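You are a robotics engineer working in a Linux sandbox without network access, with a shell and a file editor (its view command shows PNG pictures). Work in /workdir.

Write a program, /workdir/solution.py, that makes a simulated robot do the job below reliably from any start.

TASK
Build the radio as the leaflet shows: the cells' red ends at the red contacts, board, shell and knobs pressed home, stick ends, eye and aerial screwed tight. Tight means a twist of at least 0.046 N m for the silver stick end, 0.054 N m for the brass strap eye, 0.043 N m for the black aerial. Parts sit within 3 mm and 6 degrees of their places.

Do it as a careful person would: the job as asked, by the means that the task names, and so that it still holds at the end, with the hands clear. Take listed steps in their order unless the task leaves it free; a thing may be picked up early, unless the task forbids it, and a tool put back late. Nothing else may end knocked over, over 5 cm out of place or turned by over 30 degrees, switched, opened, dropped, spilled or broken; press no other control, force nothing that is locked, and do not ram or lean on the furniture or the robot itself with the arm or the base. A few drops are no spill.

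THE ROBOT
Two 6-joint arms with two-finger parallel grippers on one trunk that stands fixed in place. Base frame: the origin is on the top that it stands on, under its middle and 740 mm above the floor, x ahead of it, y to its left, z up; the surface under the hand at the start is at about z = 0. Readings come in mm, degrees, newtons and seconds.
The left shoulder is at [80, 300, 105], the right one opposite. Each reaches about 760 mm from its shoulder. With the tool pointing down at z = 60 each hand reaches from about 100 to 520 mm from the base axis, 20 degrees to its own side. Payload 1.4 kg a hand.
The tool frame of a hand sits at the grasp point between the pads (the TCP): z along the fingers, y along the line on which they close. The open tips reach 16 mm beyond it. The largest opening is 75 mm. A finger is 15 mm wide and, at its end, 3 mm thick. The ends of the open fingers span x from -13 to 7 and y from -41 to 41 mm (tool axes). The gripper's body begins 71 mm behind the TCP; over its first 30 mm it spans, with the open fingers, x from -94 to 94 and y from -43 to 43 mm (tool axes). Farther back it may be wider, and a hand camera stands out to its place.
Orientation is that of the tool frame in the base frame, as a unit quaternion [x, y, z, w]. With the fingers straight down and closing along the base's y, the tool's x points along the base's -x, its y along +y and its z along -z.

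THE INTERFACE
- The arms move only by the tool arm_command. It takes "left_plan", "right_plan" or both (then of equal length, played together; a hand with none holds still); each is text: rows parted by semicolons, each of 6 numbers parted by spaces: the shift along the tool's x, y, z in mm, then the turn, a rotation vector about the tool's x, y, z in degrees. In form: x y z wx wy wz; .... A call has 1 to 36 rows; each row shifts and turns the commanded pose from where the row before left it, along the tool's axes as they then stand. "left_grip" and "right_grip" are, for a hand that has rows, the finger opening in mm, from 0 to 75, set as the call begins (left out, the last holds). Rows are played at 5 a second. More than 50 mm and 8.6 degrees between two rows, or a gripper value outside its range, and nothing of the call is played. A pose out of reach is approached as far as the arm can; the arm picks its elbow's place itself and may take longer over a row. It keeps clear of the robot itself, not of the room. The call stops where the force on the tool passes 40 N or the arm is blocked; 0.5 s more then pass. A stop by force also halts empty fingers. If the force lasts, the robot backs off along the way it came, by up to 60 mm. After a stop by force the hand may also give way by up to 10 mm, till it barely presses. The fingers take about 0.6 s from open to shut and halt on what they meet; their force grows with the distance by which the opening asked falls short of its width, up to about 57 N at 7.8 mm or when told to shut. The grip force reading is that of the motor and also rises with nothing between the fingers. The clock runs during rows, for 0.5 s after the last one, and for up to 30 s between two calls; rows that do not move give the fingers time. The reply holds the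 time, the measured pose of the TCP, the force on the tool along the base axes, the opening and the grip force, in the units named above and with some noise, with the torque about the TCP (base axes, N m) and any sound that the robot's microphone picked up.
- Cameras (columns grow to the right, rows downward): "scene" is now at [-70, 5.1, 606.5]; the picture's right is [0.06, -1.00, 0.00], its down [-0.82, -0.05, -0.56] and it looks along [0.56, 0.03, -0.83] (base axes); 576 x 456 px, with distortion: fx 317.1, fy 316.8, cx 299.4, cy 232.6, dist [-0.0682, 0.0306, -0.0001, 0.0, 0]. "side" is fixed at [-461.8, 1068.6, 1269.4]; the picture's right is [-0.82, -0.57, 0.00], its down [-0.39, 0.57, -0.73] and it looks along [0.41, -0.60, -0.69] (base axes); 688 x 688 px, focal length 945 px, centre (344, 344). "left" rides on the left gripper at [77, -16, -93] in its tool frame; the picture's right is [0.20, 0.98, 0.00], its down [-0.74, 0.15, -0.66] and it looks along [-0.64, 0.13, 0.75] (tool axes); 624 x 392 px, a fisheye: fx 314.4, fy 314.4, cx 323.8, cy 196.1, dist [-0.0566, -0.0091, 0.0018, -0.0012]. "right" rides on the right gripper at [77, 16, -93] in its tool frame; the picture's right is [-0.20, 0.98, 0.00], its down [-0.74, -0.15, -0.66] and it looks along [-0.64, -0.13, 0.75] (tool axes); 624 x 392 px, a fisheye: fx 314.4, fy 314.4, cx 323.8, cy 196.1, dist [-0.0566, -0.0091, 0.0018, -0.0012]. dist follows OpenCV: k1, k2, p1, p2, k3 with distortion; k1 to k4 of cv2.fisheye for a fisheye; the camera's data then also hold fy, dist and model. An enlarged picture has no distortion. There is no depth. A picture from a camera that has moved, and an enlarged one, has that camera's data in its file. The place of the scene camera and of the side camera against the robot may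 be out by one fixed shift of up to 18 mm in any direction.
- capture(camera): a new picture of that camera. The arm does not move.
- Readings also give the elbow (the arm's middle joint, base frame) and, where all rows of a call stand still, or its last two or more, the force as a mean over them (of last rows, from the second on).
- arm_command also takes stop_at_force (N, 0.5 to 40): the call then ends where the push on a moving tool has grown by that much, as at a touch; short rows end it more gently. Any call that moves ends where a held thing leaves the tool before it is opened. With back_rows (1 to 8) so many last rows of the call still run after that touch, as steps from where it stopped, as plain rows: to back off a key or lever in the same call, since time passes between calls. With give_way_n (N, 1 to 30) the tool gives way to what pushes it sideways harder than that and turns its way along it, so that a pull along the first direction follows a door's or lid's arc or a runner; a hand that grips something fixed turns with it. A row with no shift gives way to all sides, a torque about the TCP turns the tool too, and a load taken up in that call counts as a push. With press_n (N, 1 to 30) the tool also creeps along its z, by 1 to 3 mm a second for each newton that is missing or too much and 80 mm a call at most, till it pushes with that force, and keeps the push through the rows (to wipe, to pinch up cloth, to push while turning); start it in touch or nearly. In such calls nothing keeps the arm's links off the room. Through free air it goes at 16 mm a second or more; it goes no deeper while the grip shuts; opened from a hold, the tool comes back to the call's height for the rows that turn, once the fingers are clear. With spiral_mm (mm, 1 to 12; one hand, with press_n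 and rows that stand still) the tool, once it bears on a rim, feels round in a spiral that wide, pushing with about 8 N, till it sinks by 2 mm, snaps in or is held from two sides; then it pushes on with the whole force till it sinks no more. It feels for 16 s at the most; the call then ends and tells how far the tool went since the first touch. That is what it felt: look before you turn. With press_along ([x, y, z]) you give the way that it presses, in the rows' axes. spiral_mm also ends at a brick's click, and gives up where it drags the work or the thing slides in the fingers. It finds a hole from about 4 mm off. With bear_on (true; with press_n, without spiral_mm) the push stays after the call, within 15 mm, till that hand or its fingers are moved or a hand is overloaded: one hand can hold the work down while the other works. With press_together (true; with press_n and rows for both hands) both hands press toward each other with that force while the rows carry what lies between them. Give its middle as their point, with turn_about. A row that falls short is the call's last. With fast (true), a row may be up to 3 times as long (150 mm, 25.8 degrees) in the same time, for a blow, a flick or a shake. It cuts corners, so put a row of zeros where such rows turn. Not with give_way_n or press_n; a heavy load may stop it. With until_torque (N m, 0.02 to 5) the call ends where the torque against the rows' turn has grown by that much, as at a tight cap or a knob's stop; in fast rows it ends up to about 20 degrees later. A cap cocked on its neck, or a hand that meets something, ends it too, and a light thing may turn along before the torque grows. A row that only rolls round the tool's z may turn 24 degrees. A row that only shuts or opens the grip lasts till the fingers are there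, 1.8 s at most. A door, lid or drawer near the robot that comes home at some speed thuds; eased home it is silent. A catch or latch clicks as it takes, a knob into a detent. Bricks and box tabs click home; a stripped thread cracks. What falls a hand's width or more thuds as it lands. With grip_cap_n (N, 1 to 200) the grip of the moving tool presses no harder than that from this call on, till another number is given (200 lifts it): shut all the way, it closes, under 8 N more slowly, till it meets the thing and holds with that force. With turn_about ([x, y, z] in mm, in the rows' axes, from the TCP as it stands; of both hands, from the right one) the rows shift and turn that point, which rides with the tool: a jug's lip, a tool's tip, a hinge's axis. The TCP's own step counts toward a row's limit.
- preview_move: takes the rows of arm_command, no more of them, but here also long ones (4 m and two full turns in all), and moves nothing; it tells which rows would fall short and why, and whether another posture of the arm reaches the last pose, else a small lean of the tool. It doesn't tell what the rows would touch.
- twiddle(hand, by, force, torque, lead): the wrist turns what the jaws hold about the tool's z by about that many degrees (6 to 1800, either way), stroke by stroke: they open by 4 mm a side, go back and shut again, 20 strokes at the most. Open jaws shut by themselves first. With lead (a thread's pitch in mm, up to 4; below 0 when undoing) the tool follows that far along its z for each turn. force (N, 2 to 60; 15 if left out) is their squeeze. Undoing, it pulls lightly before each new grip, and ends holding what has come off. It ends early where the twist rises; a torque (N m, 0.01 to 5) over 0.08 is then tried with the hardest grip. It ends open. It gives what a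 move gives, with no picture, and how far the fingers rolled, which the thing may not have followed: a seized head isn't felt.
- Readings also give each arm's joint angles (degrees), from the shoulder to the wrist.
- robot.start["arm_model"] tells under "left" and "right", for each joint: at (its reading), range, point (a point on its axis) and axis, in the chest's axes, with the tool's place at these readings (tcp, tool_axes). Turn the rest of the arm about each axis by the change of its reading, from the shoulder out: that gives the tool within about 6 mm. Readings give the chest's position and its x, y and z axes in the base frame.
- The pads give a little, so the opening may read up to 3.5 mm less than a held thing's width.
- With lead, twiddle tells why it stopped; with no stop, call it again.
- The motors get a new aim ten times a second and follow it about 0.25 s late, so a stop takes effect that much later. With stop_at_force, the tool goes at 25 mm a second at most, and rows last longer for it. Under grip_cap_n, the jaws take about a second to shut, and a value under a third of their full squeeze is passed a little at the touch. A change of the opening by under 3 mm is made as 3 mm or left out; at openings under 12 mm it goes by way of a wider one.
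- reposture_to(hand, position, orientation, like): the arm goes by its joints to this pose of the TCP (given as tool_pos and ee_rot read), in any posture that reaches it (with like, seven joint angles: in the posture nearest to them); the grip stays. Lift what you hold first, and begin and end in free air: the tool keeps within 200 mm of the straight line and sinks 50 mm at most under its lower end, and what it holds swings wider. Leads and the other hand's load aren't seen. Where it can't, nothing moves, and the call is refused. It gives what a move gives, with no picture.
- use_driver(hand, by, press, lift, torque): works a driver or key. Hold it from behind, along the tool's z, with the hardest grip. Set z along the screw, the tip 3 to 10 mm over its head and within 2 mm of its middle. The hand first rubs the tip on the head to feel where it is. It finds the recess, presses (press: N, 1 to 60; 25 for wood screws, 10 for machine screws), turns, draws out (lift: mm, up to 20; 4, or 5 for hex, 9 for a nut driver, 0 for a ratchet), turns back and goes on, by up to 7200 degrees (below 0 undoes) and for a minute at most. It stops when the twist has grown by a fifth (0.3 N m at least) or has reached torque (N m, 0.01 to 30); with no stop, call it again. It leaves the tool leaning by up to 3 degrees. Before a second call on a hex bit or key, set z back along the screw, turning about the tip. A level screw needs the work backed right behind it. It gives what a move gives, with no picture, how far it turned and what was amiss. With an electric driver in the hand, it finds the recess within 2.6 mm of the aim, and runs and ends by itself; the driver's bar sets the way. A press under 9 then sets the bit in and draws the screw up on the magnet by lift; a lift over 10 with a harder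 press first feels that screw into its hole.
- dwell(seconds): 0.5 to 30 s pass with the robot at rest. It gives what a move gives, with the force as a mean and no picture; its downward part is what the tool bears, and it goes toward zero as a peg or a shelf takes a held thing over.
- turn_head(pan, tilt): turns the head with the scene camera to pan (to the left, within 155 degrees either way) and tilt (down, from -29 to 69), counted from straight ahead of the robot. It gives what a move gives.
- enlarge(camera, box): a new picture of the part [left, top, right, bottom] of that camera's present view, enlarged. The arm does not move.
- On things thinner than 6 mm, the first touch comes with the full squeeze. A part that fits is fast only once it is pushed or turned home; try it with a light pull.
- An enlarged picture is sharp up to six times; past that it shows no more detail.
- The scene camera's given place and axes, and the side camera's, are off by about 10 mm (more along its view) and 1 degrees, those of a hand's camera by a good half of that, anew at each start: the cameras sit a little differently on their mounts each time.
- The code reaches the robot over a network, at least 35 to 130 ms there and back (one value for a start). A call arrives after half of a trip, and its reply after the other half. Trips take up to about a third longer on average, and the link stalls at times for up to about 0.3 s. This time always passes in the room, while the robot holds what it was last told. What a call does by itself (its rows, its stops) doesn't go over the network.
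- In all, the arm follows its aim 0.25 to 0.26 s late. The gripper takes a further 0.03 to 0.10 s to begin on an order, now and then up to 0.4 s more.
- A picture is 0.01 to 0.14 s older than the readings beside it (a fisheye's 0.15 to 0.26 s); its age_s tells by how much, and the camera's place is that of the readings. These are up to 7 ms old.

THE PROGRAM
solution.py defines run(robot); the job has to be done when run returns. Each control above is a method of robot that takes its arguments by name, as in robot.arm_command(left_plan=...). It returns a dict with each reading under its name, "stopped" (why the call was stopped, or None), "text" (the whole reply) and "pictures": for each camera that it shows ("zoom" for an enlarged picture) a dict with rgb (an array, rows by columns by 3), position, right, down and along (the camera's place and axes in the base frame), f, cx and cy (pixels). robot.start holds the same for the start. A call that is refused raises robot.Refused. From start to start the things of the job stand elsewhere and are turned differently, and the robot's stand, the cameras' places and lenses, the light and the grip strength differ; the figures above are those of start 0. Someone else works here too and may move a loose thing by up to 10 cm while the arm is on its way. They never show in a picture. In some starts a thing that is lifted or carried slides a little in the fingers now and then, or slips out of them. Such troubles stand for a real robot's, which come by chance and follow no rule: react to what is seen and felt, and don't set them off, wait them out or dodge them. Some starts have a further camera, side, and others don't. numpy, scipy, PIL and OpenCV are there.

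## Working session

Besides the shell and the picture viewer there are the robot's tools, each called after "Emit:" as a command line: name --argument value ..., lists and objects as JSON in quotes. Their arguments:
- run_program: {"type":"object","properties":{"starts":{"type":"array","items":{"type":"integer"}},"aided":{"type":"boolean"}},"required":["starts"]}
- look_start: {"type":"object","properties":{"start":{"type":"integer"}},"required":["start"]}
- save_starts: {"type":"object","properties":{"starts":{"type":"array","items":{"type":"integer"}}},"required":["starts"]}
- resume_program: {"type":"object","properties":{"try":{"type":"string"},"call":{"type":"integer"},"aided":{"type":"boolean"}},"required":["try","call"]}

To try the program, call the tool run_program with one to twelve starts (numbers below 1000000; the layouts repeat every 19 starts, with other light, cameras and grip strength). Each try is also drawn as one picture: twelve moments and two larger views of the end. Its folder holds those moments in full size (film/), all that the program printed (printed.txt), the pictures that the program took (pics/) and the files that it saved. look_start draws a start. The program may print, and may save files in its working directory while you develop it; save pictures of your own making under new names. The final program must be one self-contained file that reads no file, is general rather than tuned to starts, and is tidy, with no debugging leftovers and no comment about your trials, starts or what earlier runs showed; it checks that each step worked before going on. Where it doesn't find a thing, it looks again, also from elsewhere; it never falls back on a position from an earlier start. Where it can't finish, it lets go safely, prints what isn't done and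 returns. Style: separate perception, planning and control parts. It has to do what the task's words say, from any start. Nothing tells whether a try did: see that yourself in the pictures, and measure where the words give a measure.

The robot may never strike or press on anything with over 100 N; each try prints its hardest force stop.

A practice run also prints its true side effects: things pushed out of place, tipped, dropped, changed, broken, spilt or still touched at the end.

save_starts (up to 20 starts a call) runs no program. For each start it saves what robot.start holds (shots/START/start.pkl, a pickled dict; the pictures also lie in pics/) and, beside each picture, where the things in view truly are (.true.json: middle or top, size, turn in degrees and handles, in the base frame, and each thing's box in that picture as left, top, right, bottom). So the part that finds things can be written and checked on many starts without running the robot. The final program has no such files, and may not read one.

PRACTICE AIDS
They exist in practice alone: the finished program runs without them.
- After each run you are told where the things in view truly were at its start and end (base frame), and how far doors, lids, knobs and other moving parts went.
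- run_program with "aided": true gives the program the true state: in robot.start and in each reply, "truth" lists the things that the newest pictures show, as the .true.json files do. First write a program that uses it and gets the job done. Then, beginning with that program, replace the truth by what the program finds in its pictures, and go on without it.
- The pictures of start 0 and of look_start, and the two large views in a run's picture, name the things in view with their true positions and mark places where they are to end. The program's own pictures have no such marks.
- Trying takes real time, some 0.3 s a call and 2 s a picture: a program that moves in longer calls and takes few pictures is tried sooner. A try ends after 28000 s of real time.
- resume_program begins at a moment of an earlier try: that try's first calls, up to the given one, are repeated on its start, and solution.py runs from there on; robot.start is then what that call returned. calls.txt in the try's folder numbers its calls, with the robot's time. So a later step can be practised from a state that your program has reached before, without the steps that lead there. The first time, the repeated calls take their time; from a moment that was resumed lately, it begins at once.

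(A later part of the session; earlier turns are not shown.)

```bash
cd /workdir && cat src/k_plan.py
```

```text
# ======================================================================
# Planning: room for the hand
# ======================================================================

TIP = 16.0  # how far the fingertips reach past the TCP
# The finger, from its tip back: z, x of its slanted edge, thickness, level of the margin that it needs.
FINGER = [(16, -6, 3, 0), (12, -9, 3.7, 0), (7, -13, 4.5, 0), (1, -18, 5.5, 1), (-9, -27, 7.2, 1), (-19, -35, 11, 2),
          (-30, -45, 15, 2), (-41, -61, 19.5, 2), (-52, -78, 25, 2), (-62, -94, 30, 3)]
# For ever wider margins: the room wanted under the fingertips and under the rest, and the cost of lacking it.
CROWDING = [(1.2, 3.0, np.inf), (1.7, 5.0, 4.0), (2.2, 8.0, 2.0), (2.2, 11.0, 0.7)]
LEAST_JOINT_MARGIN = 3.5


@functools.lru_cache(maxsize=256)
def hand_points(arm, narrowest, widest):
    """Points on the hand, in the tool's frame, while it opens from one width to another, and their margin levels."""
    rows = []
    for z, back, thickness, level in FINGER:
        pitch = 4 + 4 * level + 4 * (level > 1)
        outer = widest / 2 + thickness
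        for x in np.linspace(back, 7, int(np.ceil((7 - back) / pitch)) + 1):
            for y in np.linspace(narrowest / 2 + 1, outer, int(np.ceil((outer - narrowest / 2 - 1) / pitch)) + 1):
                rows += [(x, y, z, level), (x, -y, z, level)]
    rows += [(x, y, z, 3) for x in np.linspace(-94, 10, 6) for y in (-43, -15, 15, 43) for z in (-71, -105)]
    rows += [(x, arm.sign * y, z, 3) for x, z in [(35, -100), (62, -90), (78, -80), (94, -95)] for y in (3, 29)]
    rows += [(-44 + x, y, -145, 4) for x, y, _ in 35 * circle(6)]
    rows = np.array(rows)
    return rows[:, :3], rows[:, 3].astype(int)


def crowding(heights, tools, points, levels):
    """For each pose of the tool, a cost for how near its points come to other things; infinite if they touch."""
    world = points @ tools[:, :3, :3].swapaxes(1, 2) + tools[:, None, :3, 3]
    cost = np.zeros(len(tools))
    suspects = np.arange(len(tools))
    for wider, (under_tips, under_rest, price) in reversed(list(enumerate(CROWDING))):
        room = world[suspects, :, 2] - heights.height(world[suspects], levels + wider)
        suspects = suspects[(room < np.where(levels == 0, under_tips, under_rest)).any(axis=1)]
        cost[suspects] += price
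    return cost


def distance_to_line(points, a, b):
    along = np.clip(((points - a) * (b - a)).sum(axis=-1) / ((b - a) ** 2).sum(axis=-1), 0, 1)
    return norm(points - a - along[..., None] * (b - a))


def room_to_itself(arm, q):
    """Roughly how far the hand and wrist stay from the robot's own base, upper arm and mast."""
    (shoulder, elbow, wrist, palm), _, T = arm.chain(q)
    balls = [((T @ np.r_[centre, 1])[..., :3], radius) for centre, radius in
             [((0, 0, 0), 12), ((-42, 0, -63), 64), ((80, 18 * arm.sign, -95), 14)]] + [(palm, 40), (wrist, 56)]
    body = [(arm.base, arm.base + 90 * Z, 72), (shoulder, elbow, 40), (0 * Z, 28 * Z, 68), (90 * Z, 600 * Z - 80 * X, 22)]
    return np.min([distance_to_line(centre, a, b) - radius - girth for centre, radius in balls for a, b, girth in body], axis=0)


def strain(arm, q):
    """A cost for postures near the ends of the joints' ranges or near the robot itself; infinite if past them."""
    cost = np.full(len(q), np.inf)
    margin = joint_margin(q)
    fine = margin > LEAST_JOINT_MARGIN
    room = room_to_itself(arm, q[fine])
    cost[fine] = ((np.maximum(12 - margin[fine], 0) / 6) ** 2 + (np.maximum(45 - q[fine, 2], 0) / 12) ** 2
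                  + np.where(room > 0, np.maximum(25 - room, 0) / 4, np.inf))
    return cost


def links_touch(arm, q, heights, level=4):
    """For each posture: does the elbow, forearm or wrist come too near to anything?"""
    (_, elbow, wrist, palm), _, _ = arm.chain(q)
    centres = np.stack([elbow, (elbow + wrist) / 2, wrist, palm], axis=1)
    points = centres[:, :, None] + 43 * circle(8) - 35 * Z
    return (points[..., 2] < heights.height(points, level)).any(axis=(1, 2))


# ======================================================================
# Planning: grasps, and the legs by which a part gets to its seat
# ======================================================================

HOVER = 45.0       # the hand looks at a part from so far back
LIFT = 22.0        # a held part is lifted and lowered straight over this height
TAKE_GAP = 5.0     # room between each finger and the part before they close
RELEASE_GAP = 2.5  # the same after they have let go
LEAN = 10.0        # a steeply held part is set down leaning by so much, and settles
LEG_COST = 14.0
LEAST_STROKE = 50  # an arm that can turn a part by less at a time is not given a thread


@dataclass(eq=False)
class Grasp:
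    T: np.ndarray  # the tool's pose in the part's frame
    width: float
    slant: float   # the angle between the fingers and the part's own down
    cost: float


@dataclass
class Leg:
    """One carry of a part, from where it lies to a place on the table or to its seat."""
    arm: Arm
    grasp: Grasp
    take: np.ndarray  # the tool's poses at both ends
    put: np.ndarray
    last: bool
    cost: float


@functools.lru_cache(maxsize=None)
def grasps_of(kind):
    upright = [(0, 1), (0, 0.6), (15, 0.7), (30, 0.4)]
    steep = [(slant, share) for slant in (45, 52, 135, 142) for share in (0, 0.4)]
    lying = [(90, 1), (90, 0.6), (72, 0.6), (108, 0.6)]
    ways = lying + steep + [(58, 0.3), (122, 0.3)] if kind is CELL else upright
    if kind is not CELL and len(kind.rests) > 1:
        ways = ways + steep + lying + [(180, 0.6)]
    grasps = []
    for hold, (slant, share) in itertools.product(kind.holds, ways):
        across = X if hold.closing is None else np.array(hold.closing)
        for side, way in itertools.product((1, -1) if kind.spins == 1 else (1,), (1, -1) if slant % 180 else (1,)):
            along = turn(way * slant * across) @ -Z
            R = np.c_[np.cross(side * across, along), side * across, along]
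            T = pose(hold.centre + (share * hold.depth - TIP) * along, R)
            grasps.append(Grasp(T, hold.width, slant, 2.5 * (1 - share) + hold.width / 50))
    return grasps


def twins(kind, T):
    """The poses that are the same as T to the fingers."""
    if kind.spins:
        spins = np.arange(0, 360, 360 / kind.spins)
    elif abs(T[2, 2]) > 0.8:
        spins = heading(T[0, :3]) + np.arange(0, 360, 15)
    else:
        spins = heading(T[2, :3]) + np.array([90, 270])
    return [T @ pose(R=rot_z(spin)) for spin in spins]


def leaned(tools, grasps, kind):
    """The tool's poses for setting down, turned toward upright where they are steep."""
    tools = tools.copy()
    if kind is not AERIAL:
        for k in np.flatnonzero(tools[:, 2, 2] > -np.cos(np.radians(40))):
            tools[k] = tools[k] @ leaning_step(kind, grasps[k], np.sign(tools[k, 2, 0]))
            tools[k, 2, 3] += np.sin(np.radians(LEAN)) * grasps[k].width / 2
    return tools


@functools.lru_cache(maxsize=None)
def leaning_step(kind, grasp, way):
    middle = pose(apply(inverse(grasp.T), kind.middle))
    return middle @ pose(R=rot_y(-way * LEAN)) @ inverse(middle)


class Access:
    """What it costs each arm to take or put a part at each of some places with each grasp.

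    prices lists (arm, pose of the tool, extra cost) for poses that are to be shunned or preferred.
    """

    def __init__(self, arms, kind, places, heights, purpose, prices=(), grasps=None):
        grasps = np.array(grasps or grasps_of(kind))
        alike = [twins(kind, T) for T in places]
        owners = np.repeat(np.arange(len(places)), [len(group) for group in alike])
        tools = np.concatenate(alike)[:, None] @ np.array([grasp.T for grasp in grasps])
        steepest = {'take': 50, 'put': 60, 'seat': 21 if kind.fastening == 'set' else 17 if kind is AERIAL else 5}[purpose]
        twin, grasp = np.nonzero((tools[..., 2, 2] < -np.cos(np.radians(steepest))) & (np.abs(tools[..., 2, 1]) < 0.33))
        tools = leaned(tools[twin, grasp], grasps[grasp], kind) if purpose == 'put' else tools[twin, grasp]
        self.costs = np.full((len(places), len(arms), len(grasps)), np.inf)
        self.tools = np.zeros(self.costs.shape + (4, 4))
        for a, arm in enumerate(arms):
            costs = self._costs(kind, arm, tools, grasps[grasp], heights, purpose, prices)
            if purpose == 'seat' and kind.fastening == 'screw':
                stroke = 2 * len(screwing_stroke(arm, kind, places[0], heights))
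                costs += THREAD_TURN / stroke if stroke >= LEAST_STROKE else np.inf
            order = np.argsort(-costs)
            self.costs[owners[twin[order]], a, grasp[order]] = costs[order]
            self.tools[owners[twin[order]], a, grasp[order]] = tools[order]

    @staticmethod
    def _costs(kind, arm, tools, grasps, heights, purpose, prices):
        q = arm.backward(tools)
        tilt = np.degrees(np.arccos(np.clip(-tools[:, 2, 2], -1, 1)))
        costs = strain(arm, q) + (tilt / (6 if purpose == 'seat' else 25)) ** 2 + 8 * np.abs(tools[:, 2, 1])
        costs += (q[:, 5] / 100) ** 2 * (4 if purpose == 'seat' and kind.fastening == 'screw' else 0.5)
        hovers = poses(tools[:, :3, 3] - HOVER * tools[:, :3, 2], tools[:, :3, :3])
        lifted = poses(tools[:, :3, 3] + (LIFT + kind.entry * (purpose == 'seat')) * Z, tools[:, :3, :3])
        costs += 0.5 * strain(arm, arm.backward(hovers)) + 0.5 * strain(arm, arm.backward(lifted))
        for other, T, price in prices:
            alike = np.einsum('nij,ij->n', tools[:, :3, :3], T[:3, :3]) > 1 + 2 * np.cos(np.radians(10))
            costs += price * (alike & (norm(tools[:, :3, 3] - T[:3, 3]) < 12) & (other is arm))
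        costs[np.isnan(costs)] = np.inf
        for ends in (tools, hovers):
            fine = np.flatnonzero(costs < np.inf)
            costs[fine[links_touch(arm, arm.backward(ends[fine]), heights)]] = np.inf
        widths = np.array([grasp.width for grasp in grasps])
        raised = poses(tools[:, :3, 3] + kind.spare * Z * (purpose == 'seat'), tools[:, :3, :3])
        for width in set(widths):
            chosen = np.flatnonzero((widths == width) & (costs < np.inf))
            points = hand_points(arm, width, width + 2 * (TAKE_GAP if purpose == 'take' else RELEASE_GAP))
            costs[chosen] += crowding(heights, raised[chosen], *points)
            chosen = chosen[costs[chosen] < np.inf]
            costs[chosen] += 0.5 * crowding(heights, hovers[chosen], *points)
        return costs


def free_spots(kind, bench, heights, count=26):
    """Level, empty spots on the mat and the table before it, spread over where the hands work best."""
    spots = np.array([(x, y, 0) for x in range(130, 480, 10) for y in range(-340, 480, 10)], float)
    spots[:, 2] = heights.floor(spots)
    flat = norm((kind.corners - kind.middle)[:, :2]).max() if kind in (AERIAL, FRONT) else kind.radius
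    around = spots[:, None] + np.vstack([r * circle(int(r / 2) + 6) for r in np.linspace(0, flat + 4, int(flat / 8) + 2)])
    level = (heights.floor(around) > spots[:, 2:] - 0.5).all(axis=1) & (spots[:, 2] < MAT_TOP + 0.5)
    spots = spots[level & (heights.height(around, 3) < spots[:, 2:] + 0.5).all(axis=1)]
    openness = (heights.height(spots[:, None] + np.vstack([r * circle(12) for r in (30, 60, 90)]), 4) < 15).mean(axis=1)
    reach = np.sort([np.abs(norm(spots - arm.base) - 310) for arm in bench.arms], axis=0)
    merit = 3 * openness - reach[0] / 100 - np.minimum(reach[1], 200) / 150 + (spots[:, 2] > 0)
    chosen = []
    while len(chosen) < count and np.isfinite(merit).any():
        chosen.append(spots[merit.argmax()])
        merit[norm(spots - chosen[-1]) < 42] = -np.inf
    return chosen


def resting_places(kind, T, spots):
    """Poses in which the part, now at pose T, could be set down on these spots."""
    natural = kind.rests[0]
    rests = [natural] if abs(T[2, :3] @ natural if kind is CELL else max(T[2, 2], 0)) > 0.8 or kind is CELL else kind.rests
    places = []
    for up in [up for up in rests if up[2] > -0.5 and (kind.spins or not up[1])]:
        period = 360 if up[2] < 0.5 else 360 / kind.spins if kind.spins else 20
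        for yaw in np.arange(0, period, 20):
            places += [standing(kind, rot_z(yaw) @ turn_onto(up, Z), spot) for spot in spots]
    return places


def stopovers(kind, T, seating, bench, heights, prices):
    """Places on the table for a part that is now at pose T, the Access to them, and the cost of the way on from each.

    seating holds what it costs to seat the part with each arm and grasp.
    """
    places = resting_places(kind, T, free_spots(kind, bench, heights))
    if not places:
        raise Setback(f'there is no free place for the {kind.name}')
    takes = Access(bench.arms, kind, places, heights, 'take', prices).costs + [grasp.cost for grasp in grasps_of(kind)]
    puts = Access(bench.arms, kind, places, heights, 'put', prices)
    onward = seating
    for _ in range(3):
        from_place = LEG_COST + (takes + onward).min(axis=(1, 2))
        onward = np.minimum(seating, (puts.costs + from_place[:, None, None]).min(axis=0))
    return places, puts, from_place


def plan_leg(part, seat, bench, prices):
    """The first leg of the cheapest way to the seat, or None."""
    arms, kind, heights = bench.arms, part.kind, bench.heights(without=part)
    source = Access(arms, kind, [part.T], heights, 'take', prices)
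    goal = Access(arms, kind, [seat], heights, 'seat', prices)
    first = source.costs[0] + [grasp.cost for grasp in grasps_of(kind)]
    if not part.sure:
        first += 6 * (np.abs(source.tools[0, ..., :3, 2] @ part.T[:3, 2]) < 0.5)

    def leg(a, g, put, last, cost):
        return Leg(arms[a], grasps_of(kind)[g], source.tools[0, a, g], put, last, cost) if cost < np.inf else None

    totals = first + goal.costs[0]
    a, g = np.unravel_index(totals.argmin(), totals.shape)
    best = leg(a, g, goal.tools[0, a, g], True, totals[a, g])
    if totals[a, g] < LEG_COST + 2 + first.min() + goal.costs.min() or first.min() == np.inf:
        return best
    _, puts, onward = stopovers(kind, part.T, goal.costs[0], bench, heights, prices)
    totals = first + puts.costs + onward[:, None, None]
    place, a, g = np.unravel_index(totals.argmin(), totals.shape)
    if best is None or totals[place, a, g] < best.cost:
        return leg(a, g, puts.tools[place, a, g], False, totals[place, a, g])
    return best


def plan_put(kind, T, arm, grasp, seat, bench, prices):
    """The tool's pose for setting down a part that is held at pose T, where it can best be taken again."""
    heights = bench.heights()
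    seating = Access(bench.arms, kind, [seat], heights, 'seat', prices).costs[0]
    places, _, onward = stopovers(kind, T, seating, bench, heights, prices)
    puts = Access([arm], kind, places, heights, 'put', prices, [grasp])
    totals = puts.costs[:, 0, 0] + np.minimum(onward, 20 * LEG_COST)
    if totals.min() == np.inf:
        turns = [rot_z(yaw) @ T[:3, :3] for yaw in range(0, 360, 30)]
        places = [shifted(standing(kind, R, spot), 3 * Z) for R in turns for spot in free_spots(kind, bench, heights)]
        puts = Access([arm], kind, places, heights, 'put', prices, [grasp])
        totals = puts.costs[:, 0, 0]
    if totals.min() == np.inf:
        raise Setback(f'the {kind.name} cannot be set down as it is held')
    return puts.tools[totals.argmin(), 0, 0]


def plan_push(postures, point, heights):
    """The arm and the tool's pose for pressing on a point with shut fingertips, given the arms' present postures."""
    tools = np.array([pose(point + TIP * Z, rot_z(yaw) @ DOWN) for yaw in range(0, 360, 15)])
    options = []
    for arm, now in postures.items():
        q = arm.backward(tools)
        costs = strain(arm, q) + strain(arm, arm.backward(tools + LIFT * UPWARD))
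        costs += crowding(heights, tools + 3 * UPWARD, *hand_points(arm, 0, 0)) + np.nan_to_num(norm(q - now)) / 40
        options += [(cost, arm, tool) for cost, tool in zip(costs, tools) if cost < np.inf]
    if not options:
        raise Setback('no hand can press there')
    return min(options, key=lambda option: option[0])[1:]


def next_aim(catches, ray):
    """Where the mouth of a part's guides most likely lies, against where it is seen along this ray.

    For each time that the part was caught, catches holds where it was then seen against the mouth, and a level
    vector toward its higher side, in degrees. A wrong height at the touch tells of an error along the ray.
    """
    if not catches:
        return np.zeros(3)
    places, raised = np.swapaxes(catches, 0, 1)
    level = norm(raised) < 2
    height = np.clip(np.median(places[level, 2]), -2.5, 2.5) if level.any() else 0
    centre = 0.8 * height * ray / ray[2] - 0.7 * unit(raised[~level]).sum(axis=0)
    grid = centre + [(x, y, 0) for x, y in itertools.product(np.arange(-3, 3.1, 0.25), repeat=2)]
    chances = (1 + (norm(grid - centre) / 1.5) ** 2) ** -3
    for place in places:
        chances *= 1 - 0.95 * np.exp(-(norm((grid - place)[:, :2]) / 1.1) ** 4)
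    return grid[((norm(grid[:, None] - grid) < 0.9) @ chances).argmax()]


# ======================================================================
# Planning: paths
# ======================================================================

def between(a, b, pitch=3.0):
    """Postures from a to b, evenly in the joints."""
    return np.linspace(a, b, int(np.abs(b - a).max() / pitch) + 2)


def straight(A, B, pitch=8.0):
    """Poses of the tool on the straight way from A to B."""
    step = step_between(A, B)
    count = int(max(norm(step[:3]) / pitch, norm(step[3:]) / 4)) + 1
    return np.array([stepped(A, step * k / count) for k in range(count + 1)])


def rising(arm, T, height):
    """Postures that take the tool straight up from T, tilting outward only as far as the arm's reach asks."""
    postures, tilts = [arm.backward(T)], np.arange(0, 70, 1.5)
    pitch_axis = rot_z(arm.sign * postures[0][0]) @ Y
    turns = np.array([turn(-tilt * pitch_axis) for tilt in tilts]) @ T[:3, :3]
    least = min(LEAST_JOINT_MARGIN, joint_margin(postures[0]) - 0.5)
    for z in np.arange(T[2, 3] + 10, height + 10, 10):
        q = arm.backward(poses(np.tile([*T[:2, 3], z], (len(turns), 1)), turns))
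        fine = np.flatnonzero((joint_margin(q) >= least) & (q[:, 2] > min(30, postures[0][2])))
        if not len(fine):
            break
        postures.append(q[fine[0]])
        turns = turns[fine[0]:]
    return np.array(postures)


def plan_route(arm, start, goal, heights, opening, load=None):
    """Stretches of postures from one pose of the tool to another, no higher than is needed; None if there is no way.

    load holds points of a held part, in the tool's frame.
    """
    points, levels = hand_points(arm, round(opening), round(opening))
    if load is not None:
        points, levels = np.vstack([points, load]), np.r_[levels, np.ones(len(load), int)]
    ends = np.array([start, goal])
    at_ends = crowding(heights, ends, points, levels).max()
    level = next((k for k in (4, 3, 2, 1) if not links_touch(arm, arm.backward(ends), heights, k).any()), 0)

    def cost_of(up, across, down):
        everything = np.vstack([up, across, down])
        room = room_to_itself(arm, everything)
        if links_touch(arm, everything, heights, level).any() or room.min() < min(5, room[0] - 1, room[-1] - 1):
            return np.inf
        tools = arm.forward(across)
        away = np.minimum(norm(tools[:, :3, 3] - start[:3, 3]), norm(tools[:, :3, 3] - goal[:3, 3]))
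        tools[:, 2, 3] -= np.clip(away / 3 - 2, 0, 8)
        far = crowding(heights, tools[away > 30], points, np.maximum(levels, 2)).max(initial=0)
        near = crowding(heights, tools[(away > 4) & (away <= 30)], points, levels).max(initial=0)
        return max(far, near - min(at_ends, 7))

    def ways():
        for via, height in itertools.product([None, (0, 95, 65, 90), (15, 70, 45, 90)], (0, 70, 90, 110, 130, 155, 185, 220)):
            yield via, height, 0, float(bool(via))
        draws = np.random.default_rng(0)
        for _ in range(80):
            yield tuple(draws.uniform((-25, 50, 10, 70), (30, 120, 80, 110))), draws.uniform(0, 200), draws.normal(0, 30), 8.0

    best = (np.inf, None)
    for via, height, swerve, price in ways():
        if best[0] <= price:
            break
        up, down = rising(arm, start, height), rising(arm, goal, height)[::-1]
        halfway = (up[-1] + down[0]) / 2
        stops = [up[-1], np.r_[halfway[0] + swerve, via, halfway[5]], down[0]] if via else [up[-1], down[0]]
        across = np.vstack([between(a, b, 1.5) for a, b in zip(stops, stops[1:])])
        cost = cost_of(up, across, down) + price
        if cost < best[0]:
            best = (cost, [stretch for stretch in (up, across, down) if len(stretch) > 1])
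    return best[1]


def circling(arm, T, axis, heights, opening):
    """The postures, two degrees apart, through which the tool can turn clockwise about an upright axis.

    Returns them with the index of the one at pose T.
    """
    spins = np.arange(-240, 241, 2)
    tools = pose(axis) @ poses(np.zeros((len(spins), 3)), turns_about(2, -spins)) @ pose(-axis) @ T
    q, here = arm.backward(tools), len(spins) // 2
    fine = strain(arm, q) < np.inf
    fine[fine] = ~links_touch(arm, q[fine], heights)
    fine[fine] = crowding(heights, tools[fine] + 1.5 * UPWARD, *hand_points(arm, opening, opening)) < np.inf
    fine[here] = True
    blocked = np.r_[-1, np.flatnonzero(~fine), len(spins)]
    first, end = blocked[blocked < here].max() + 1, blocked[blocked > here].min()
    return q[first:end], here - first


def screwing_stroke(arm, kind, T, heights):
    """The postures of the longest clockwise turn that the upright tool can give a part at pose T."""
    hold = kind.holds[0]
    point = T[:3, 3] + (hold.centre[2] - hold.depth / 2 + TIP) * Z
    tools = np.array([pose(point, rot_z(yaw) @ DOWN) for yaw in range(0, 360, 60)])
    tools = tools[strain(arm, arm.backward(tools)) < np.inf]
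    strokes = [circling(arm, tool, point, heights, hold.width + 2 * TAKE_GAP)[0] for tool in tools]
    return max(strokes, key=len, default=np.zeros((0, 6)))


def viewing_postures(arm, mount, point, distances, heights, count=300):
    """Clear postures of many kinds from which the hand's camera sees a point, from within these distances."""
    draws = np.random.default_rng(0).uniform([-40, -40, 45, 0, 45, -112], [120, 50, 140, 82, 135, 112], (60000, 6))
    tools = arm.forward(draws)
    sight = np.linalg.solve(tools, np.r_[point, 1][:, None])[:, :3, 0] - mount[:3, 3]
    seen = ((unit(sight) @ unit([-0.3, -0.1 * arm.sign, 1]) > np.cos(np.radians(14))) & (norm(sight) > distances[0])
            & ((tools[:, :3, :3] @ unit(sight)[..., None])[:, 2, 0] < -0.5) & (norm(sight) < distances[1])
            & (tools[:, 2, 3] > 135))
    q = draws[seen]
    q = q[(strain(arm, q) < 2) & ~links_touch(arm, q, heights)]
    points, levels = hand_points(arm, 75, 75)
    return q[crowding(heights, arm.forward(q) - 105 * UPWARD, points, levels + 3) < np.inf][:count]
```

```bash
cd /workdir && sed -n 1,290p src/n_skills.py
```

```text
# ======================================================================
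# Control: skills
# ======================================================================

GRIP_FORCE = 45.0
SCREW_GRIP = 60.0
TIGHT = 2.5       # a thread is tightened to so many times the twist that is asked
POISE = 2.7       # a load is aimed from this height over the mouth of its guides
SHUNNED = 12.0    # the price put on a pose of the tool that has failed
SEEN = 0.33       # the least score at which a part counts as seen


@dataclass
class Load:
    """A part in a hand."""
    part: Part
    hand: Hand
    T: np.ndarray  # its pose in the tool's frame
    width: float   # the opening that the fingers read on it
    planned: Grasp

    @property
    def grasp(self):
        """The grasp as it has turned out."""
        T = nearest_twin(self.part.kind.spins, self.T, inverse(self.planned.T))
        return replace(self.planned, T=inverse(T))

    @property
    def has_shifted(self):
        change = step_between(self.planned.T, self.grasp.T)
        return norm(change[:3]) > 3 or norm(change[3:]) > 5


class Builder:
    def __init__(self, robot):
        self.rig = Rig(robot)
        self.bench = None
        self.load = None
        self.prices = []

    # ---- getting about

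    def park(self, hand):
        """Folds the arm back, out of the way of the other and of the scene camera."""
        if hand.parked:
            return
        swing = 0 if hand.arm.side == 'right' else -20
        ready, folded = np.array([swing, -5, 95, 62, 90, 0.0]), np.array([swing, -35, 95, 45, 90, 100.0])
        stretches = [between(hand.joints, ready)]
        if self.bench:
            stretches = self.route(hand, hand.arm.forward(ready), hand.width)
        hand.follow(stretches[:-1] + [np.vstack([stretches[-1], between(ready, folded)])])
        hand.parked = True

    def park_both(self):
        for hand in self.rig.hands.values():
            self.park(hand)

    def call_out(self, arm):
        """The hand of this arm, with the other one parked."""
        for other in self.rig.hands:
            if other is not arm:
                self.park(self.rig.hands[other])
        return self.rig.hands[arm]

    def route(self, hand, goal, opening):
        load = None
        if self.load:
            shape = self.load.part.kind.shape
            load = apply(self.load.T, np.vstack([shape.edges[::len(shape.edges) // 80 + 1, :3], shape.corners()[::4]]))
        stretches = plan_route(hand.arm, hand.T, goal, self.bench.heights(), opening, load)
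        if stretches is None:
            raise Setback('there is no clear way')
        return stretches

    def travel(self, hand, goal, opening=None):
        hand.follow(self.route(hand, goal, hand.width if opening is None else opening), opening)

    # ---- getting to know the bench and the arms

    def overviews(self, radio):
        """Pictures of all the table around the radio, from the scene camera."""
        return [self.rig.scene_picture((x, radio[1, 3] + y, MAT_TOP), 150) for x in (150, 310, 470) for y in range(-440, 441, 220)]

    def find_back_shell(self):
        rig = self.rig
        for head in (None, (15, 55), (-15, 55), (0, 45)):
            if head:
                rig.turn_head(*head)
            eye, along = rig.scene_camera[:3, 3], rig.scene_camera[:3, 2]
            guess = pose(eye + along * (MAT_TOP - eye[2]) / along[2], rot_z(-90))
            fit = find_radio(rig.scene_picture(guess[:3, 3], 380), guess, 240, range(-24, 25, 6), 1.5)
            fit = find_radio(rig.scene_picture(fit.T[:3, 3], 150), fit.T, 15, (-2, 0, 2), 1.5)
            if fit.support > 0.5:
                return fit.T
        raise Setback('the back shell is not in sight')

    def find_bench(self):
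        """Finds the back shell, the mat and the leaflet, and sets the scene camera's pose right by them."""
        rig, seen = self.rig, self.find_back_shell()
        radio = rig.calibration.rough_radio = pose(np.r_[seen[:2, 3], MAT_TOP], rot_z(heading(seen[:, 0])))
        rig.scene_camera = radio @ inverse(seen) @ rig.scene_camera
        pictures = self.overviews(radio)
        fit = fit_shape(pictures, Shape(3.0).add(MAT).add(BACK), radio, belief(radio, 5, 1),
                        [picture.hiders for picture in pictures], (8, 4, 2))
        rig.scene_camera = radio @ inverse(fit.T) @ rig.scene_camera
        self.bench = Bench(list(rig.hands), radio)
        guess = radio @ LEAFLET_PLACE @ pose(20 * Y)
        fit = find_leaflet(rig.scene_picture(apply(guess, (0, 80, 125)), 420), guess)
        if fit.support > 0.3:
            self.bench.leaflet = LEAFLET_STAND, fit.T

    def calibrate(self, arm, views=7):
        """Learns the errors of an arm by looking at the back shell from several postures."""
        hand, calibration, heights = self.call_out(arm), self.rig.calibration, self.bench.heights()
        postures = viewing_postures(arm, calibration.mount(arm), calibration.radio[:3, 3], (210, 430), heights)
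        slopes = calibration.slopes(arm, postures)
        hand.follow([between(hand.joints, np.array([10, -5, 95, 62, 90, 0.0]))])
        self.sight_fingers(hand)
        good = 0
        for _ in range(min(3 * views, len(postures))):
            worth = calibration.doubt(slopes) - np.abs(postures - hand.joints).max(axis=1) / 150
            k = worth.argmax()
            stretches = plan_route(arm, hand.T, arm.forward(postures[k]), heights, 75)
            postures, slopes = np.delete(postures, k, 0), np.delete(slopes, k, 0)
            if stretches is None:
                continue
            hand.follow(stretches)
            picture = hand.picture(calibration.radio[:3, 3], 135 if good else 170)
            fit = find_radio(picture, calibration.radio, 45 if good < 3 else 15, (-5, -2.5, 0, 2.5, 5), 3 if good < 3 else 1)
            if fit.support > 0.55:
                calibration.add_view(arm, picture.read, picture.T, fit)
                good += 1
            if good == views:
                change = calibration.radio @ inverse(self.bench.radio)
                self.rig.scene_camera = change @ self.rig.scene_camera
                self.bench.radio, self.bench.leaflet = calibration.radio, (self.bench.leaflet[0], change @ self.bench.leaflet[1])
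                return
        raise Setback(f'the {arm.side} hand cannot make out the back shell')

    def sight_fingers(self, hand):
        calibration, pictures, openings = self.rig.calibration, [], []
        for opening in (24, 75):
            hand.grip(opening)
            hand.play([np.zeros(6)])
            picture = hand.picture(apply(hand.T, (-5, 0, -10)), 30 + opening / 2)
            picture.T = calibration.stated_mounts[hand.arm]
            pictures.append(picture)
            openings.append(round(2 * hand.width) / 2)
        for fit in find_fingers(pictures, openings):
            if fit.support > 0.5:
                calibration.add_view(hand.arm, None, pictures[0].T, fit)

    # ---- finding the parts

    def survey(self):
        """Makes sure of the loose parts with the scene camera, and looks for those whose places are unknown."""
        self.park_both()
        self.bench.confirm(self.rig.scene_picture)
        if self.bench.lost():
            self.bench.search(self.rig.scene_picture, self.overviews(self.bench.radio))

    def peer_at(self, point):
        """Brings the nearer hand to where its camera sees a point. Returns the hand, or None if it cannot."""
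        arm = min(self.rig.hands, key=lambda arm: norm(arm.base - point))
        hand = self.call_out(arm)
        postures = viewing_postures(arm, self.rig.calibration.mount(arm), point, (190, 380), self.bench.heights())
        if len(postures):
            self.travel(hand, arm.forward(postures[norm(postures - hand.joints).argmin()]), 75)
            return hand

    def hunt(self, kind):
        """Looks all over the table with the hands' cameras until a loose part of this kind is found."""
        bench = self.bench
        spots = [(x, bench.radio[1, 3] + y, MAT_TOP) for y in (0, 200, 400, -200, -400) for x in (160, 400)]
        for spot in [*bench.last_seen, *np.array(spots)]:
            hand = self.peer_at(spot)
            if hand:
                bench.search(hand.picture, [hand.picture(spot, 170)])
            if bench.loose(kind):
                return
        bench.misses.clear()
        raise Setback(f'no {kind.name} is in sight')

    def choose(self, kind, seat):
        """The loose part of this kind that is easiest to get to the seat."""
        if not self.bench.loose(kind):
            self.survey()
        if not self.bench.loose(kind):
            self.hunt(kind)
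        parts = self.bench.loose(kind)
        if len(parts) == 1:
            return parts[0]
        legs = [plan_leg(part, self.bench.seat_pose(kind, seat), self.bench, self.prices) for part in parts]
        return parts[np.argmin([leg.cost if leg else np.inf for leg in legs])]

    # ---- taking a part

    def look_at(self, hand, part, reach=12.0):
        kind, centre = part.kind, apply(part.T, part.kind.middle)
        picture = hand.picture(centre, kind.radius + reach + 8)
        sighting = fit_resting(picture, kind, part.T, self.bench.ground(), self.bench.hiders(picture, centre, kind.radius, part))
        if sighting.score < 0.65 or not part.sure:
            sighting.score += 0.04 * part.sure
            sighting = best_of([sighting, self.bench.sight(picture, part, centre, reach)])
        if sighting.score < SEEN:
            sighting = self.bench.sight(hand.picture(centre, kind.radius + 45), part, centre, 35)
            if sighting.score < FOUND or not self.bench.has_room(kind, sighting.T, part):
                self.bench.miss(part)
                raise Setback(f'the {kind.name} is not where it was')
        part.T, part.sure = sighting.T, True

    def line_up(self, part, seat):
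        """Brings a hand over the part, looking and planning until both agree. Returns the leg to make."""
        staying = []
        for looks in range(8):
            leg = plan_leg(part, self.bench.seat_pose(part.kind, seat), self.bench, self.prices + staying)
            if leg is None:
                part.sure = False
                raise Setback(f'no hand can get the {part.kind.name} to its seat')
            hand, hover = self.call_out(leg.arm), drawn_back(leg.take, HOVER)
            miss = step_between(hand.T, hover)
            if looks and norm(miss[:3]) < 7 and norm(miss[3:]) < 9:
                return leg
            self.travel(hand, hover, min(75, leg.grasp.width + 24))
            self.look_at(hand, part)
            staying = [(leg.arm, leg.take, -3.0 - 2 * looks)]
        raise Setback(f'the hand does not come to rest over the {part.kind.name}')

    def take(self, part, leg):
        hand, grasp, goal = self.rig.hands[leg.arm], leg.grasp, leg.take
        hand.go_straight(drawn_back(goal, 30), grasp.width + 2 * TAKE_GAP)
        if hand.ease_to(drawn_back(goal, 1)):
            self.prices.append((leg.arm, goal, SHUNNED))
            raise Setback(f'something is in the way of the {part.kind.name}')
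        for _ in range(3):
            if self.load:
                self.let_go(TAKE_GAP)
                goal = nearest_twin(part.kind.spins, part.T, hand.T @ inverse(grasp.T)) @ grasp.T
            hand.creep_to(goal)
            hand.grip(0, grip_cap_n=GRIP_FORCE)
            if not grasp.width - 4.5 < hand.width < grasp.width + 1.5:
                hand.grip(grasp.width + 2 * TAKE_GAP)
                self.prices.append((leg.arm, goal, SHUNNED / 4))
                part.sure = False
                raise Setback(f'the fingers did not close on the {part.kind.name}')
            centred = stepped(goal, step_between(goal, hand.T) * (1, 0, 1, 0, 1, 0))
            self.load, part.T = Load(part, hand, inverse(centred) @ part.T, hand.width, grasp), None
            self.look_at_load(tolerances=(5, 5, 0.4))
            if abs(step_between(grasp.T, self.load.grasp.T)[0]) < 2.2:
                break
        hand.go_straight(shifted(hand.T, LIFT * Z))

    def feel_load(self):
        """Forgets the load if the fingers have shut past it."""
        load = self.load
        if load and load.hand.width < load.width - 3:
            self.load, self.bench.last_seen = None, [np.r_[load.hand.T[:2, 3], MAT_TOP]]
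            raise Setback(f'the {load.part.kind.name} has slipped out')

    def look_at_load(self, radius=0.0, tolerances=(0.4, 0.4, 2)):
        """Measures how the part lies in the fingers. Returns the picture."""
        self.feel_load()
        load, kind = self.load, self.load.part.kind
        picture = load.hand.picture(apply(load.hand.T @ load.T, kind.middle), max(kind.radius + 8, radius))
        sighting = fit_held(picture, kind, picture.tool @ load.T, tolerances)
        if sighting.score > SEEN:
            load.T = inverse(picture.tool) @ sighting.T
        return picture

    def let_go(self, gap=RELEASE_GAP):
        load, self.load = self.load, None
        load.part.T = load.hand.T @ load.T
        load.hand.grip(load.planned.width + 2 * gap)

    def back_off(self, hand):
        """Draws the open hand back from a part, as far as the arm reaches."""
        postures = hand.line_to(drawn_back(hand.T, HOVER))[0]
        hand.follow([postures[:max(1, np.argmin(np.r_[joint_margin(postures) > 1, False]))]], pace=15)

    # ---- putting it down

    def set_down(self, seat, put=None):
        """Sets the load on the table, with the tool at this pose if the load is still held as planned."""
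        load = self.load
        hand, part = load.hand, load.part
        for _ in range(3):
            if put is None or load.has_shifted:
```

```bash
cd /workdir && sed -n 290,560p src/n_skills.py; cat src/o_job.py
```

```text
            if put is None or load.has_shifted:
                load.planned = load.grasp
                put = plan_put(part.kind, hand.T @ load.T, hand.arm, load.grasp, self.bench.seat_pose(part.kind, seat),
                               self.bench, self.prices)
            self.travel(hand, shifted(put, LIFT * Z))
            self.look_at_load()
            if not load.has_shifted:
                break
        points = underside(part.kind.shape, put @ load.T)
        drop = (points[:, 2] - self.bench.heights().floor(points)).min()
        hand.go_straight(shifted(put, (8 - drop) * Z))
        hand.ease_to(shifted(put, -drop * Z))
        self.let_go()
        part.T = come_to_rest(part.kind, part.T, self.bench.ground())
        self.back_off(hand)

    # ---- getting it into its guides

    def sight_radio(self, picture, point, without=None):
        """The radio's pose as this picture shows it around a point."""
        bench, hiders = self.bench, list(picture.hiders)
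        if self.load:
            hiders.append((self.load.part.kind.shape, picture.tool @ self.load.T, -0.3))
        if without:
            hiders.append((without.kind.shape, without.T, -0.3))
        shape = Shape(1.5).add(BACK)
        for part in bench.placed(without):
            if part.seat is not None:
                shape.add(part.kind.shape, inverse(bench.radio) @ part.T)
        anchor = pose(apply(inverse(bench.radio), point))
        T = bench.radio @ anchor
        fit = fit_shape([picture], Shape(1.2).add(shape, inverse(anchor)), T, belief(T, (1.5, 1.5, 0.7), 0.25, 0.8),
                        [hiders], (3, 1.5, 0.8))
        return fit.T @ inverse(anchor) if fit.support > 0.4 and fit.length > 60 else bench.radio

    def sight_load(self, seat):
        """Looks at the load and the radio. Returns the load's pose and the nearest one that it would have on its seat."""
        load, kind = self.load, self.load.part.kind
        radio = self.sight_radio(self.look_at_load(55), self.bench.seat_pose(kind, seat)[:3, 3])
        actual = load.hand.T @ load.T
        return actual, nearest_twin(kind.spins, radio @ kind.seats[seat], actual)

    def carry_over(self, seat, put=None):
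        """Carries the load to over its seat; put is the tool's pose there, if the load is still held as planned."""
        load = self.load
        arm, kind, home = load.hand.arm, load.part.kind, self.bench.seat_pose(load.part.kind, seat)
        if put is None or load.has_shifted:
            load.planned = load.grasp
            staying = [(arm, shifted(load.hand.T, -(kind.entry + POISE) * Z), -3.0)]
            access = Access([arm], kind, [home], self.bench.heights(), 'seat', self.prices + staying, [load.grasp])
            if access.costs.min() == np.inf:
                raise Setback(f'the {kind.name} has shifted too far in the fingers')
            put = access.tools[0, 0, 0]
        self.travel(load.hand, shifted(put, (kind.entry + LIFT) * Z))

    def aim(self, seat, offset):
        """Brings the load, by sight, to just over the mouth of its guides, or this far off it. Returns that mouth."""
        load = self.load
        hand, kind = load.hand, load.part.kind
        for looks in range(16):
            actual, home = self.sight_load(seat)
            mouth = shifted(home, offset + kind.entry * Z)
            askew = turn_vector(mouth[:3, :3] @ actual[:3, :3].T)
            spin = askew[2] * (abs(askew[2]) > 0.3 + 15 / kind.radius + 0.03 * looks)
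            shares = hand.fine_moves(actual[:3, 3], (mouth - actual)[:3, 3], spin)[0] - (0, POISE, 0, 0)
            shares[1] *= abs(shares[1]) > 1.2
            if load.has_shifted:
                self.carry_over(seat)
            elif norm(shares[:3]) > 4.5 or norm(askew[:2]) > 1.5 + 0.1 * looks or abs(spin) > 3:
                if hand.ease_to(shifted(mouth, (POISE + 1.5) * Z) @ inverse(load.T)):
                    hand.go_straight(shifted(hand.T, 8 * Z))
            elif spin or np.abs(shares[:3]).max() > 0.35 + 0.05 * looks:
                hand.creep(actual[:3, 3], shares)
            else:
                return mouth
        raise Setback(f'the {kind.name} does not come to rest over its seat')

    def enter(self, mouth, force):
        """Lowers the load until it meets something, at first with the shoulder alone, which keeps it on its line."""
        hand, kind = self.load.hand, self.load.part.kind
        point = (hand.T @ self.load.T)[:3, 3]
        shares, units = hand.fine_moves(point, mouth[:3, 3] - point)
        first = hand.joints + np.arange(1.2, shares[1] + 4.5, 1.2)[:, None] * units[1]
        goal = shifted(mouth, (kind.stop - kind.entry - (0.5 if kind.spare else 3)) * Z) @ inverse(self.load.T)
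        rest = hand.arm.backward(straight(hand.arm.forward(first[-1]), goal, 1.5)[1:])
        if not hand.feel_along(np.vstack([first, rest]), force) and hand.T[2, 3] > goal[2, 3] + 4:
            hand.feel_to(goal, force)

    def insert(self, seat, put):
        """Carries the load to its seat and gets it into its guides, trying afresh wherever it is caught."""
        load = self.load
        hand, kind = load.hand, load.part.kind
        self.carry_over(seat, put)
        self.rig.heard, catches, force = '', [], 6.0
        for _ in range(8):
            ray = (hand.T @ load.T - hand.T @ self.rig.calibration.mount(hand.arm))[:3, 3]
            self.enter(self.aim(seat, next_aim(catches, ray)), force)
            actual, home = self.sight_load(seat)
            miss = apply(actual, kind.middle) - apply(home, kind.middle)
            raised = np.cross(Z, turn_vector(actual[:3, :3] @ home[:3, :3].T))
            if self.rig.snapped or miss[2] < (kind.entry + kind.stop) / 2 and norm(raised) < 4 and norm(miss[:2]) < 2.5:
                return
            if miss[2] > kind.entry + POISE - 0.5:
                force += 2
            catches.append((miss - kind.entry * Z, raised))
            lift = max(kind.entry + POISE - miss[2], 2.5) + kind.radius * np.radians(norm(raised))
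            if lift < 5:
                hand.creep(actual[:3, 3], np.array([0, -lift, 0, 0]))
            else:
                hand.go_straight(shifted(hand.T, (lift + 2) * Z))
        self.prices.append((hand.arm, home @ inverse(load.T), SHUNNED))
        raise Setback(f'the {kind.name} does not go into its guides')

    # ---- making it fast

    def press_home(self, hand):
        """Pushes ever harder until a snap is heard. True if it was."""
        for force in (10, 16, 23, 30, 30):
            if not self.rig.snapped:
                hand.press(force, 1.2)
        hand.ease_off()
        return self.rig.snapped

    def push_down(self, part):
        """Presses a part home with the shut fingertips."""
        top = apply(part.T, part.kind.crown)
        arm, tool = plan_push({arm: hand.joints for arm, hand in self.rig.hands.items()}, top, self.bench.heights())
        hand = self.call_out(arm)
        self.travel(hand, shifted(tool, (part.kind.stop + LIFT) * Z), 0)
        hand.ease_to(shifted(tool, (part.kind.stop + 8) * Z))
        self.rig.heard = ''
        hand.feel_to(shifted(tool, -2 * Z), 6)
        part.fast = self.press_home(hand)
        self.back_off(hand)
        if not part.fast:
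            self.check(part, hand, tolerance=1.2)

    def start_thread(self):
        """Gives the load its first turn on the thread, under a light push."""
        hand, part = self.load.hand, self.load.part
        axis = (hand.T @ self.load.T)[:3, 3]
        postures, here = circling(hand.arm, hand.T, axis, self.bench.heights(), self.load.planned.width)
        if len(postures) - here < 50 and here > 4:
            hand.twist(postures[here::-1], 2 * TIGHT * part.kind.torque)
            here = 0
        part.turned, _ = hand.twist(postures[here:], TIGHT * part.kind.torque, **hand.pushing(4))
        hand.ease_off()

    def stroke_for(self, arm, part, axis):
        """The postures through which an arm can turn a part that is on its thread at this axis."""
        T = pose(np.r_[axis[:2], part.T[2, 3]])
        return screwing_stroke(arm, part.kind, T, self.bench.heights(without=part))

    def tighten(self, hand, part, stroke):
        """Screws a part on, stroke by stroke, until its twist has twice in a row risen over what is asked."""
        kind, width, stops = part.kind, part.kind.holds[0].width, 0
        if len(stroke) < 10:
            raise Setback(f'there is no room to turn the {kind.name}')
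        while stops < (2 if part.turned > 0.85 * THREAD_TURN else 4):
            here = np.abs(stroke[:, 5] - hand.joints[5]).argmin()
            hand.play(hand.rows([stroke[here::-1]], 42), width + 2 * TAKE_GAP)
            hand.grip(0, grip_cap_n=SCREW_GRIP)
            found = width - 4.5 < hand.width < width + 1.5
            turned, tight = hand.twist(stroke, TIGHT * kind.torque) if found else (0, False)
            hand.grip(width + 2 * TAKE_GAP)
            part.turned += max(turned, 5)
            stops = stops + 1 if tight and turned < 25 else int(tight)
            if not found or part.turned > 2.5 * THREAD_TURN:
                part.loosen()
                raise Setback(f'the {kind.name} is not on its thread')
        part.fast = True
        self.back_off(hand)

    def fasten(self, seat):
        """Lets go of the inserted load, and makes it fast as far as the hand that brought it can."""
        hand, part, kind = self.load.hand, self.load.part, self.load.part.kind
        if kind.fastening == 'screw':
            self.start_thread()
        elif kind.fastening == 'press' and not kind.spare:
            self.press_home(hand)
        self.let_go()
        axis = part.T[:3, 3]
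        part.T, part.seat = self.bench.seat_pose(kind, seat), seat
        if kind.fastening == 'screw':
            return self.tighten(hand, part, self.stroke_for(hand.arm, part, axis))
        part.fast = self.rig.snapped and kind.fastening == 'press'
        self.back_off(hand)
        if kind.fastening == 'set':
            self.check(part, hand)

    def finish(self, part):
        """Makes a part fast that already stands on its seat."""
        if part.kind.fastening == 'press':
            return self.push_down(part)
        if part.kind.fastening == 'set':
            return self.check(part)
        arm = max(self.rig.hands, key=lambda arm: len(self.stroke_for(arm, part, part.T[:3, 3])))
        hand, stroke = self.call_out(arm), self.stroke_for(arm, part, part.T[:3, 3])
        if len(stroke):
            start = arm.forward(stroke[len(stroke) // 2])
            self.travel(hand, drawn_back(start, LIFT), part.kind.holds[0].width + 2 * TAKE_GAP)
            hand.ease_to(start)
        self.tighten(hand, part, stroke)

    # ---- checking and mending

    def sight_seated(self, view, part):
        """The step by which a part is off its seat in a picture that view takes, and the support for it."""
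        kind, centre = part.kind, apply(part.T, part.kind.middle)
        picture = view(centre, max(kind.radius + 8, 50))
        hiders = self.bench.hiders(picture, centre, kind.radius, without=part)
        T = self.sight_radio(picture, part.T[:3, 3], part) @ inverse(self.bench.radio) @ part.T
        fit = fit_shape([picture], kind.shape, T, belief(T, (0.3, 0.3, 4), 1.5, 1), [hiders], (5, 2.5, 1))
        return np.r_[(fit.T - T)[:3, 3], angle_between(fit.T[:3, 2], T[:3, 2])], fit.support

    def check(self, part, hand=None, tolerance=2.6):
        """Looks whether a part sits on its seat, from up to three sides; if not, it counts as loose again."""
        def views():
            if hand:
                yield hand.picture
            self.park_both()
            yield self.rig.scene_picture
            nearer = self.peer_at(part.T[:3, 3])
            if nearer:
                yield nearer.picture

        for view in views():
            off, support = self.sight_seated(view, part)
            if support > 0.5 and abs(off[2]) < tolerance and off[3] < 4:
                part.fast = True
                return
        part.loosen()
        raise Setback(f'the {part.kind.name} is not on its seat')

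    def recover(self, seat):
        """Gets the hands empty and clear after a setback, and looks the table over."""
        if self.load:
            hand = self.load.hand
            hand.grip(0, grip_cap_n=GRIP_FORCE)
            self.feel_load()
            if hand.T[2, 3] < 90:
                hand.follow([rising(hand.arm, hand.T, hand.T[2, 3] + LIFT)], pace=15)
            self.look_at_load()
            self.set_down(seat)
        for hand in self.rig.hands.values():
            if not hand.parked and hand.T[2, 3] < 90:
                hand.grip(hand.width + 2 * RELEASE_GAP)
                self.back_off(hand)
        self.survey()

    def stand_clear(self):
        """Lowers a load until it rests, lets go of it, and folds the arms back."""
        if self.load:
            hand = self.load.hand
            hand.feel_to(shifted(hand.T, (MAT_TOP - hand.T[2, 3]) * Z), 6)
            self.let_go()
            self.back_off(hand)
        self.park_both()


# ======================================================================
# The job
# ======================================================================

PATIENCE = 10  # so many setbacks are borne in one step


def open_steps(bench):
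    """The (kind, seat) pairs that are not done yet, in the leaflet's order."""
    done = {(part.kind, part.seat) for part in bench.parts if part.fast} if bench else set()
    return [(kind, seat) for kind in LEAFLET_ORDER for seat in range(len(kind.seats)) if (kind, seat) not in done]


def get_ready(builder):
    for attempts_left in (2, 1, 0):
        try:
            builder.park_both()
            builder.find_bench()
            for arm in builder.rig.hands:
                builder.calibrate(arm)
            return builder.survey()
        except Setback:
            if not attempts_left:
                raise


def build_in(builder, kind, seat):
    """Brings a part to this seat, by way of the table where it has to be taken anew, or else makes it fast there."""
    seated = [part for part in builder.bench.parts if part.seat is not None]
    for part in seated:
        if (part.kind, part.seat) == (kind, seat):
            return builder.finish(part)
    if kind is FRONT:
        for part in seated:
            if part.kind.fastening == 'set':
                builder.check(part)
    part = builder.choose(kind, seat)
    for _ in range(6):
        leg = builder.line_up(part, seat)
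        builder.take(part, leg)
        if leg.last:
            builder.insert(seat, leg.put)
            return builder.fasten(seat)
        builder.set_down(seat, leg.put)
    raise Setback(f'the {kind.name} does not come to lie so that it can be built in')


def build(builder):
    setbacks, troubled = collections.Counter(), False
    while steps := open_steps(builder.bench):
        try:
            if troubled:
                builder.recover(steps[0][1])
            troubled = False
            build_in(builder, *steps[0])
        except Setback:
            setbacks[steps[0]] += 1
            if setbacks[steps[0]] > PATIENCE:
                raise
            troubled = True


def run(robot):
    builder = Builder(robot)
    try:
        get_ready(builder)
        build(builder)
    except Setback as setback:
        print(f'Giving up: {setback}.')
    for _ in range(3):
        with contextlib.suppress(Setback):
            builder.stand_clear()
    left = [kind.name for kind, _ in open_steps(builder.bench)]
    print(f'Not built in: {", ".join(left)}.' if left else 'The radio is built.')
```

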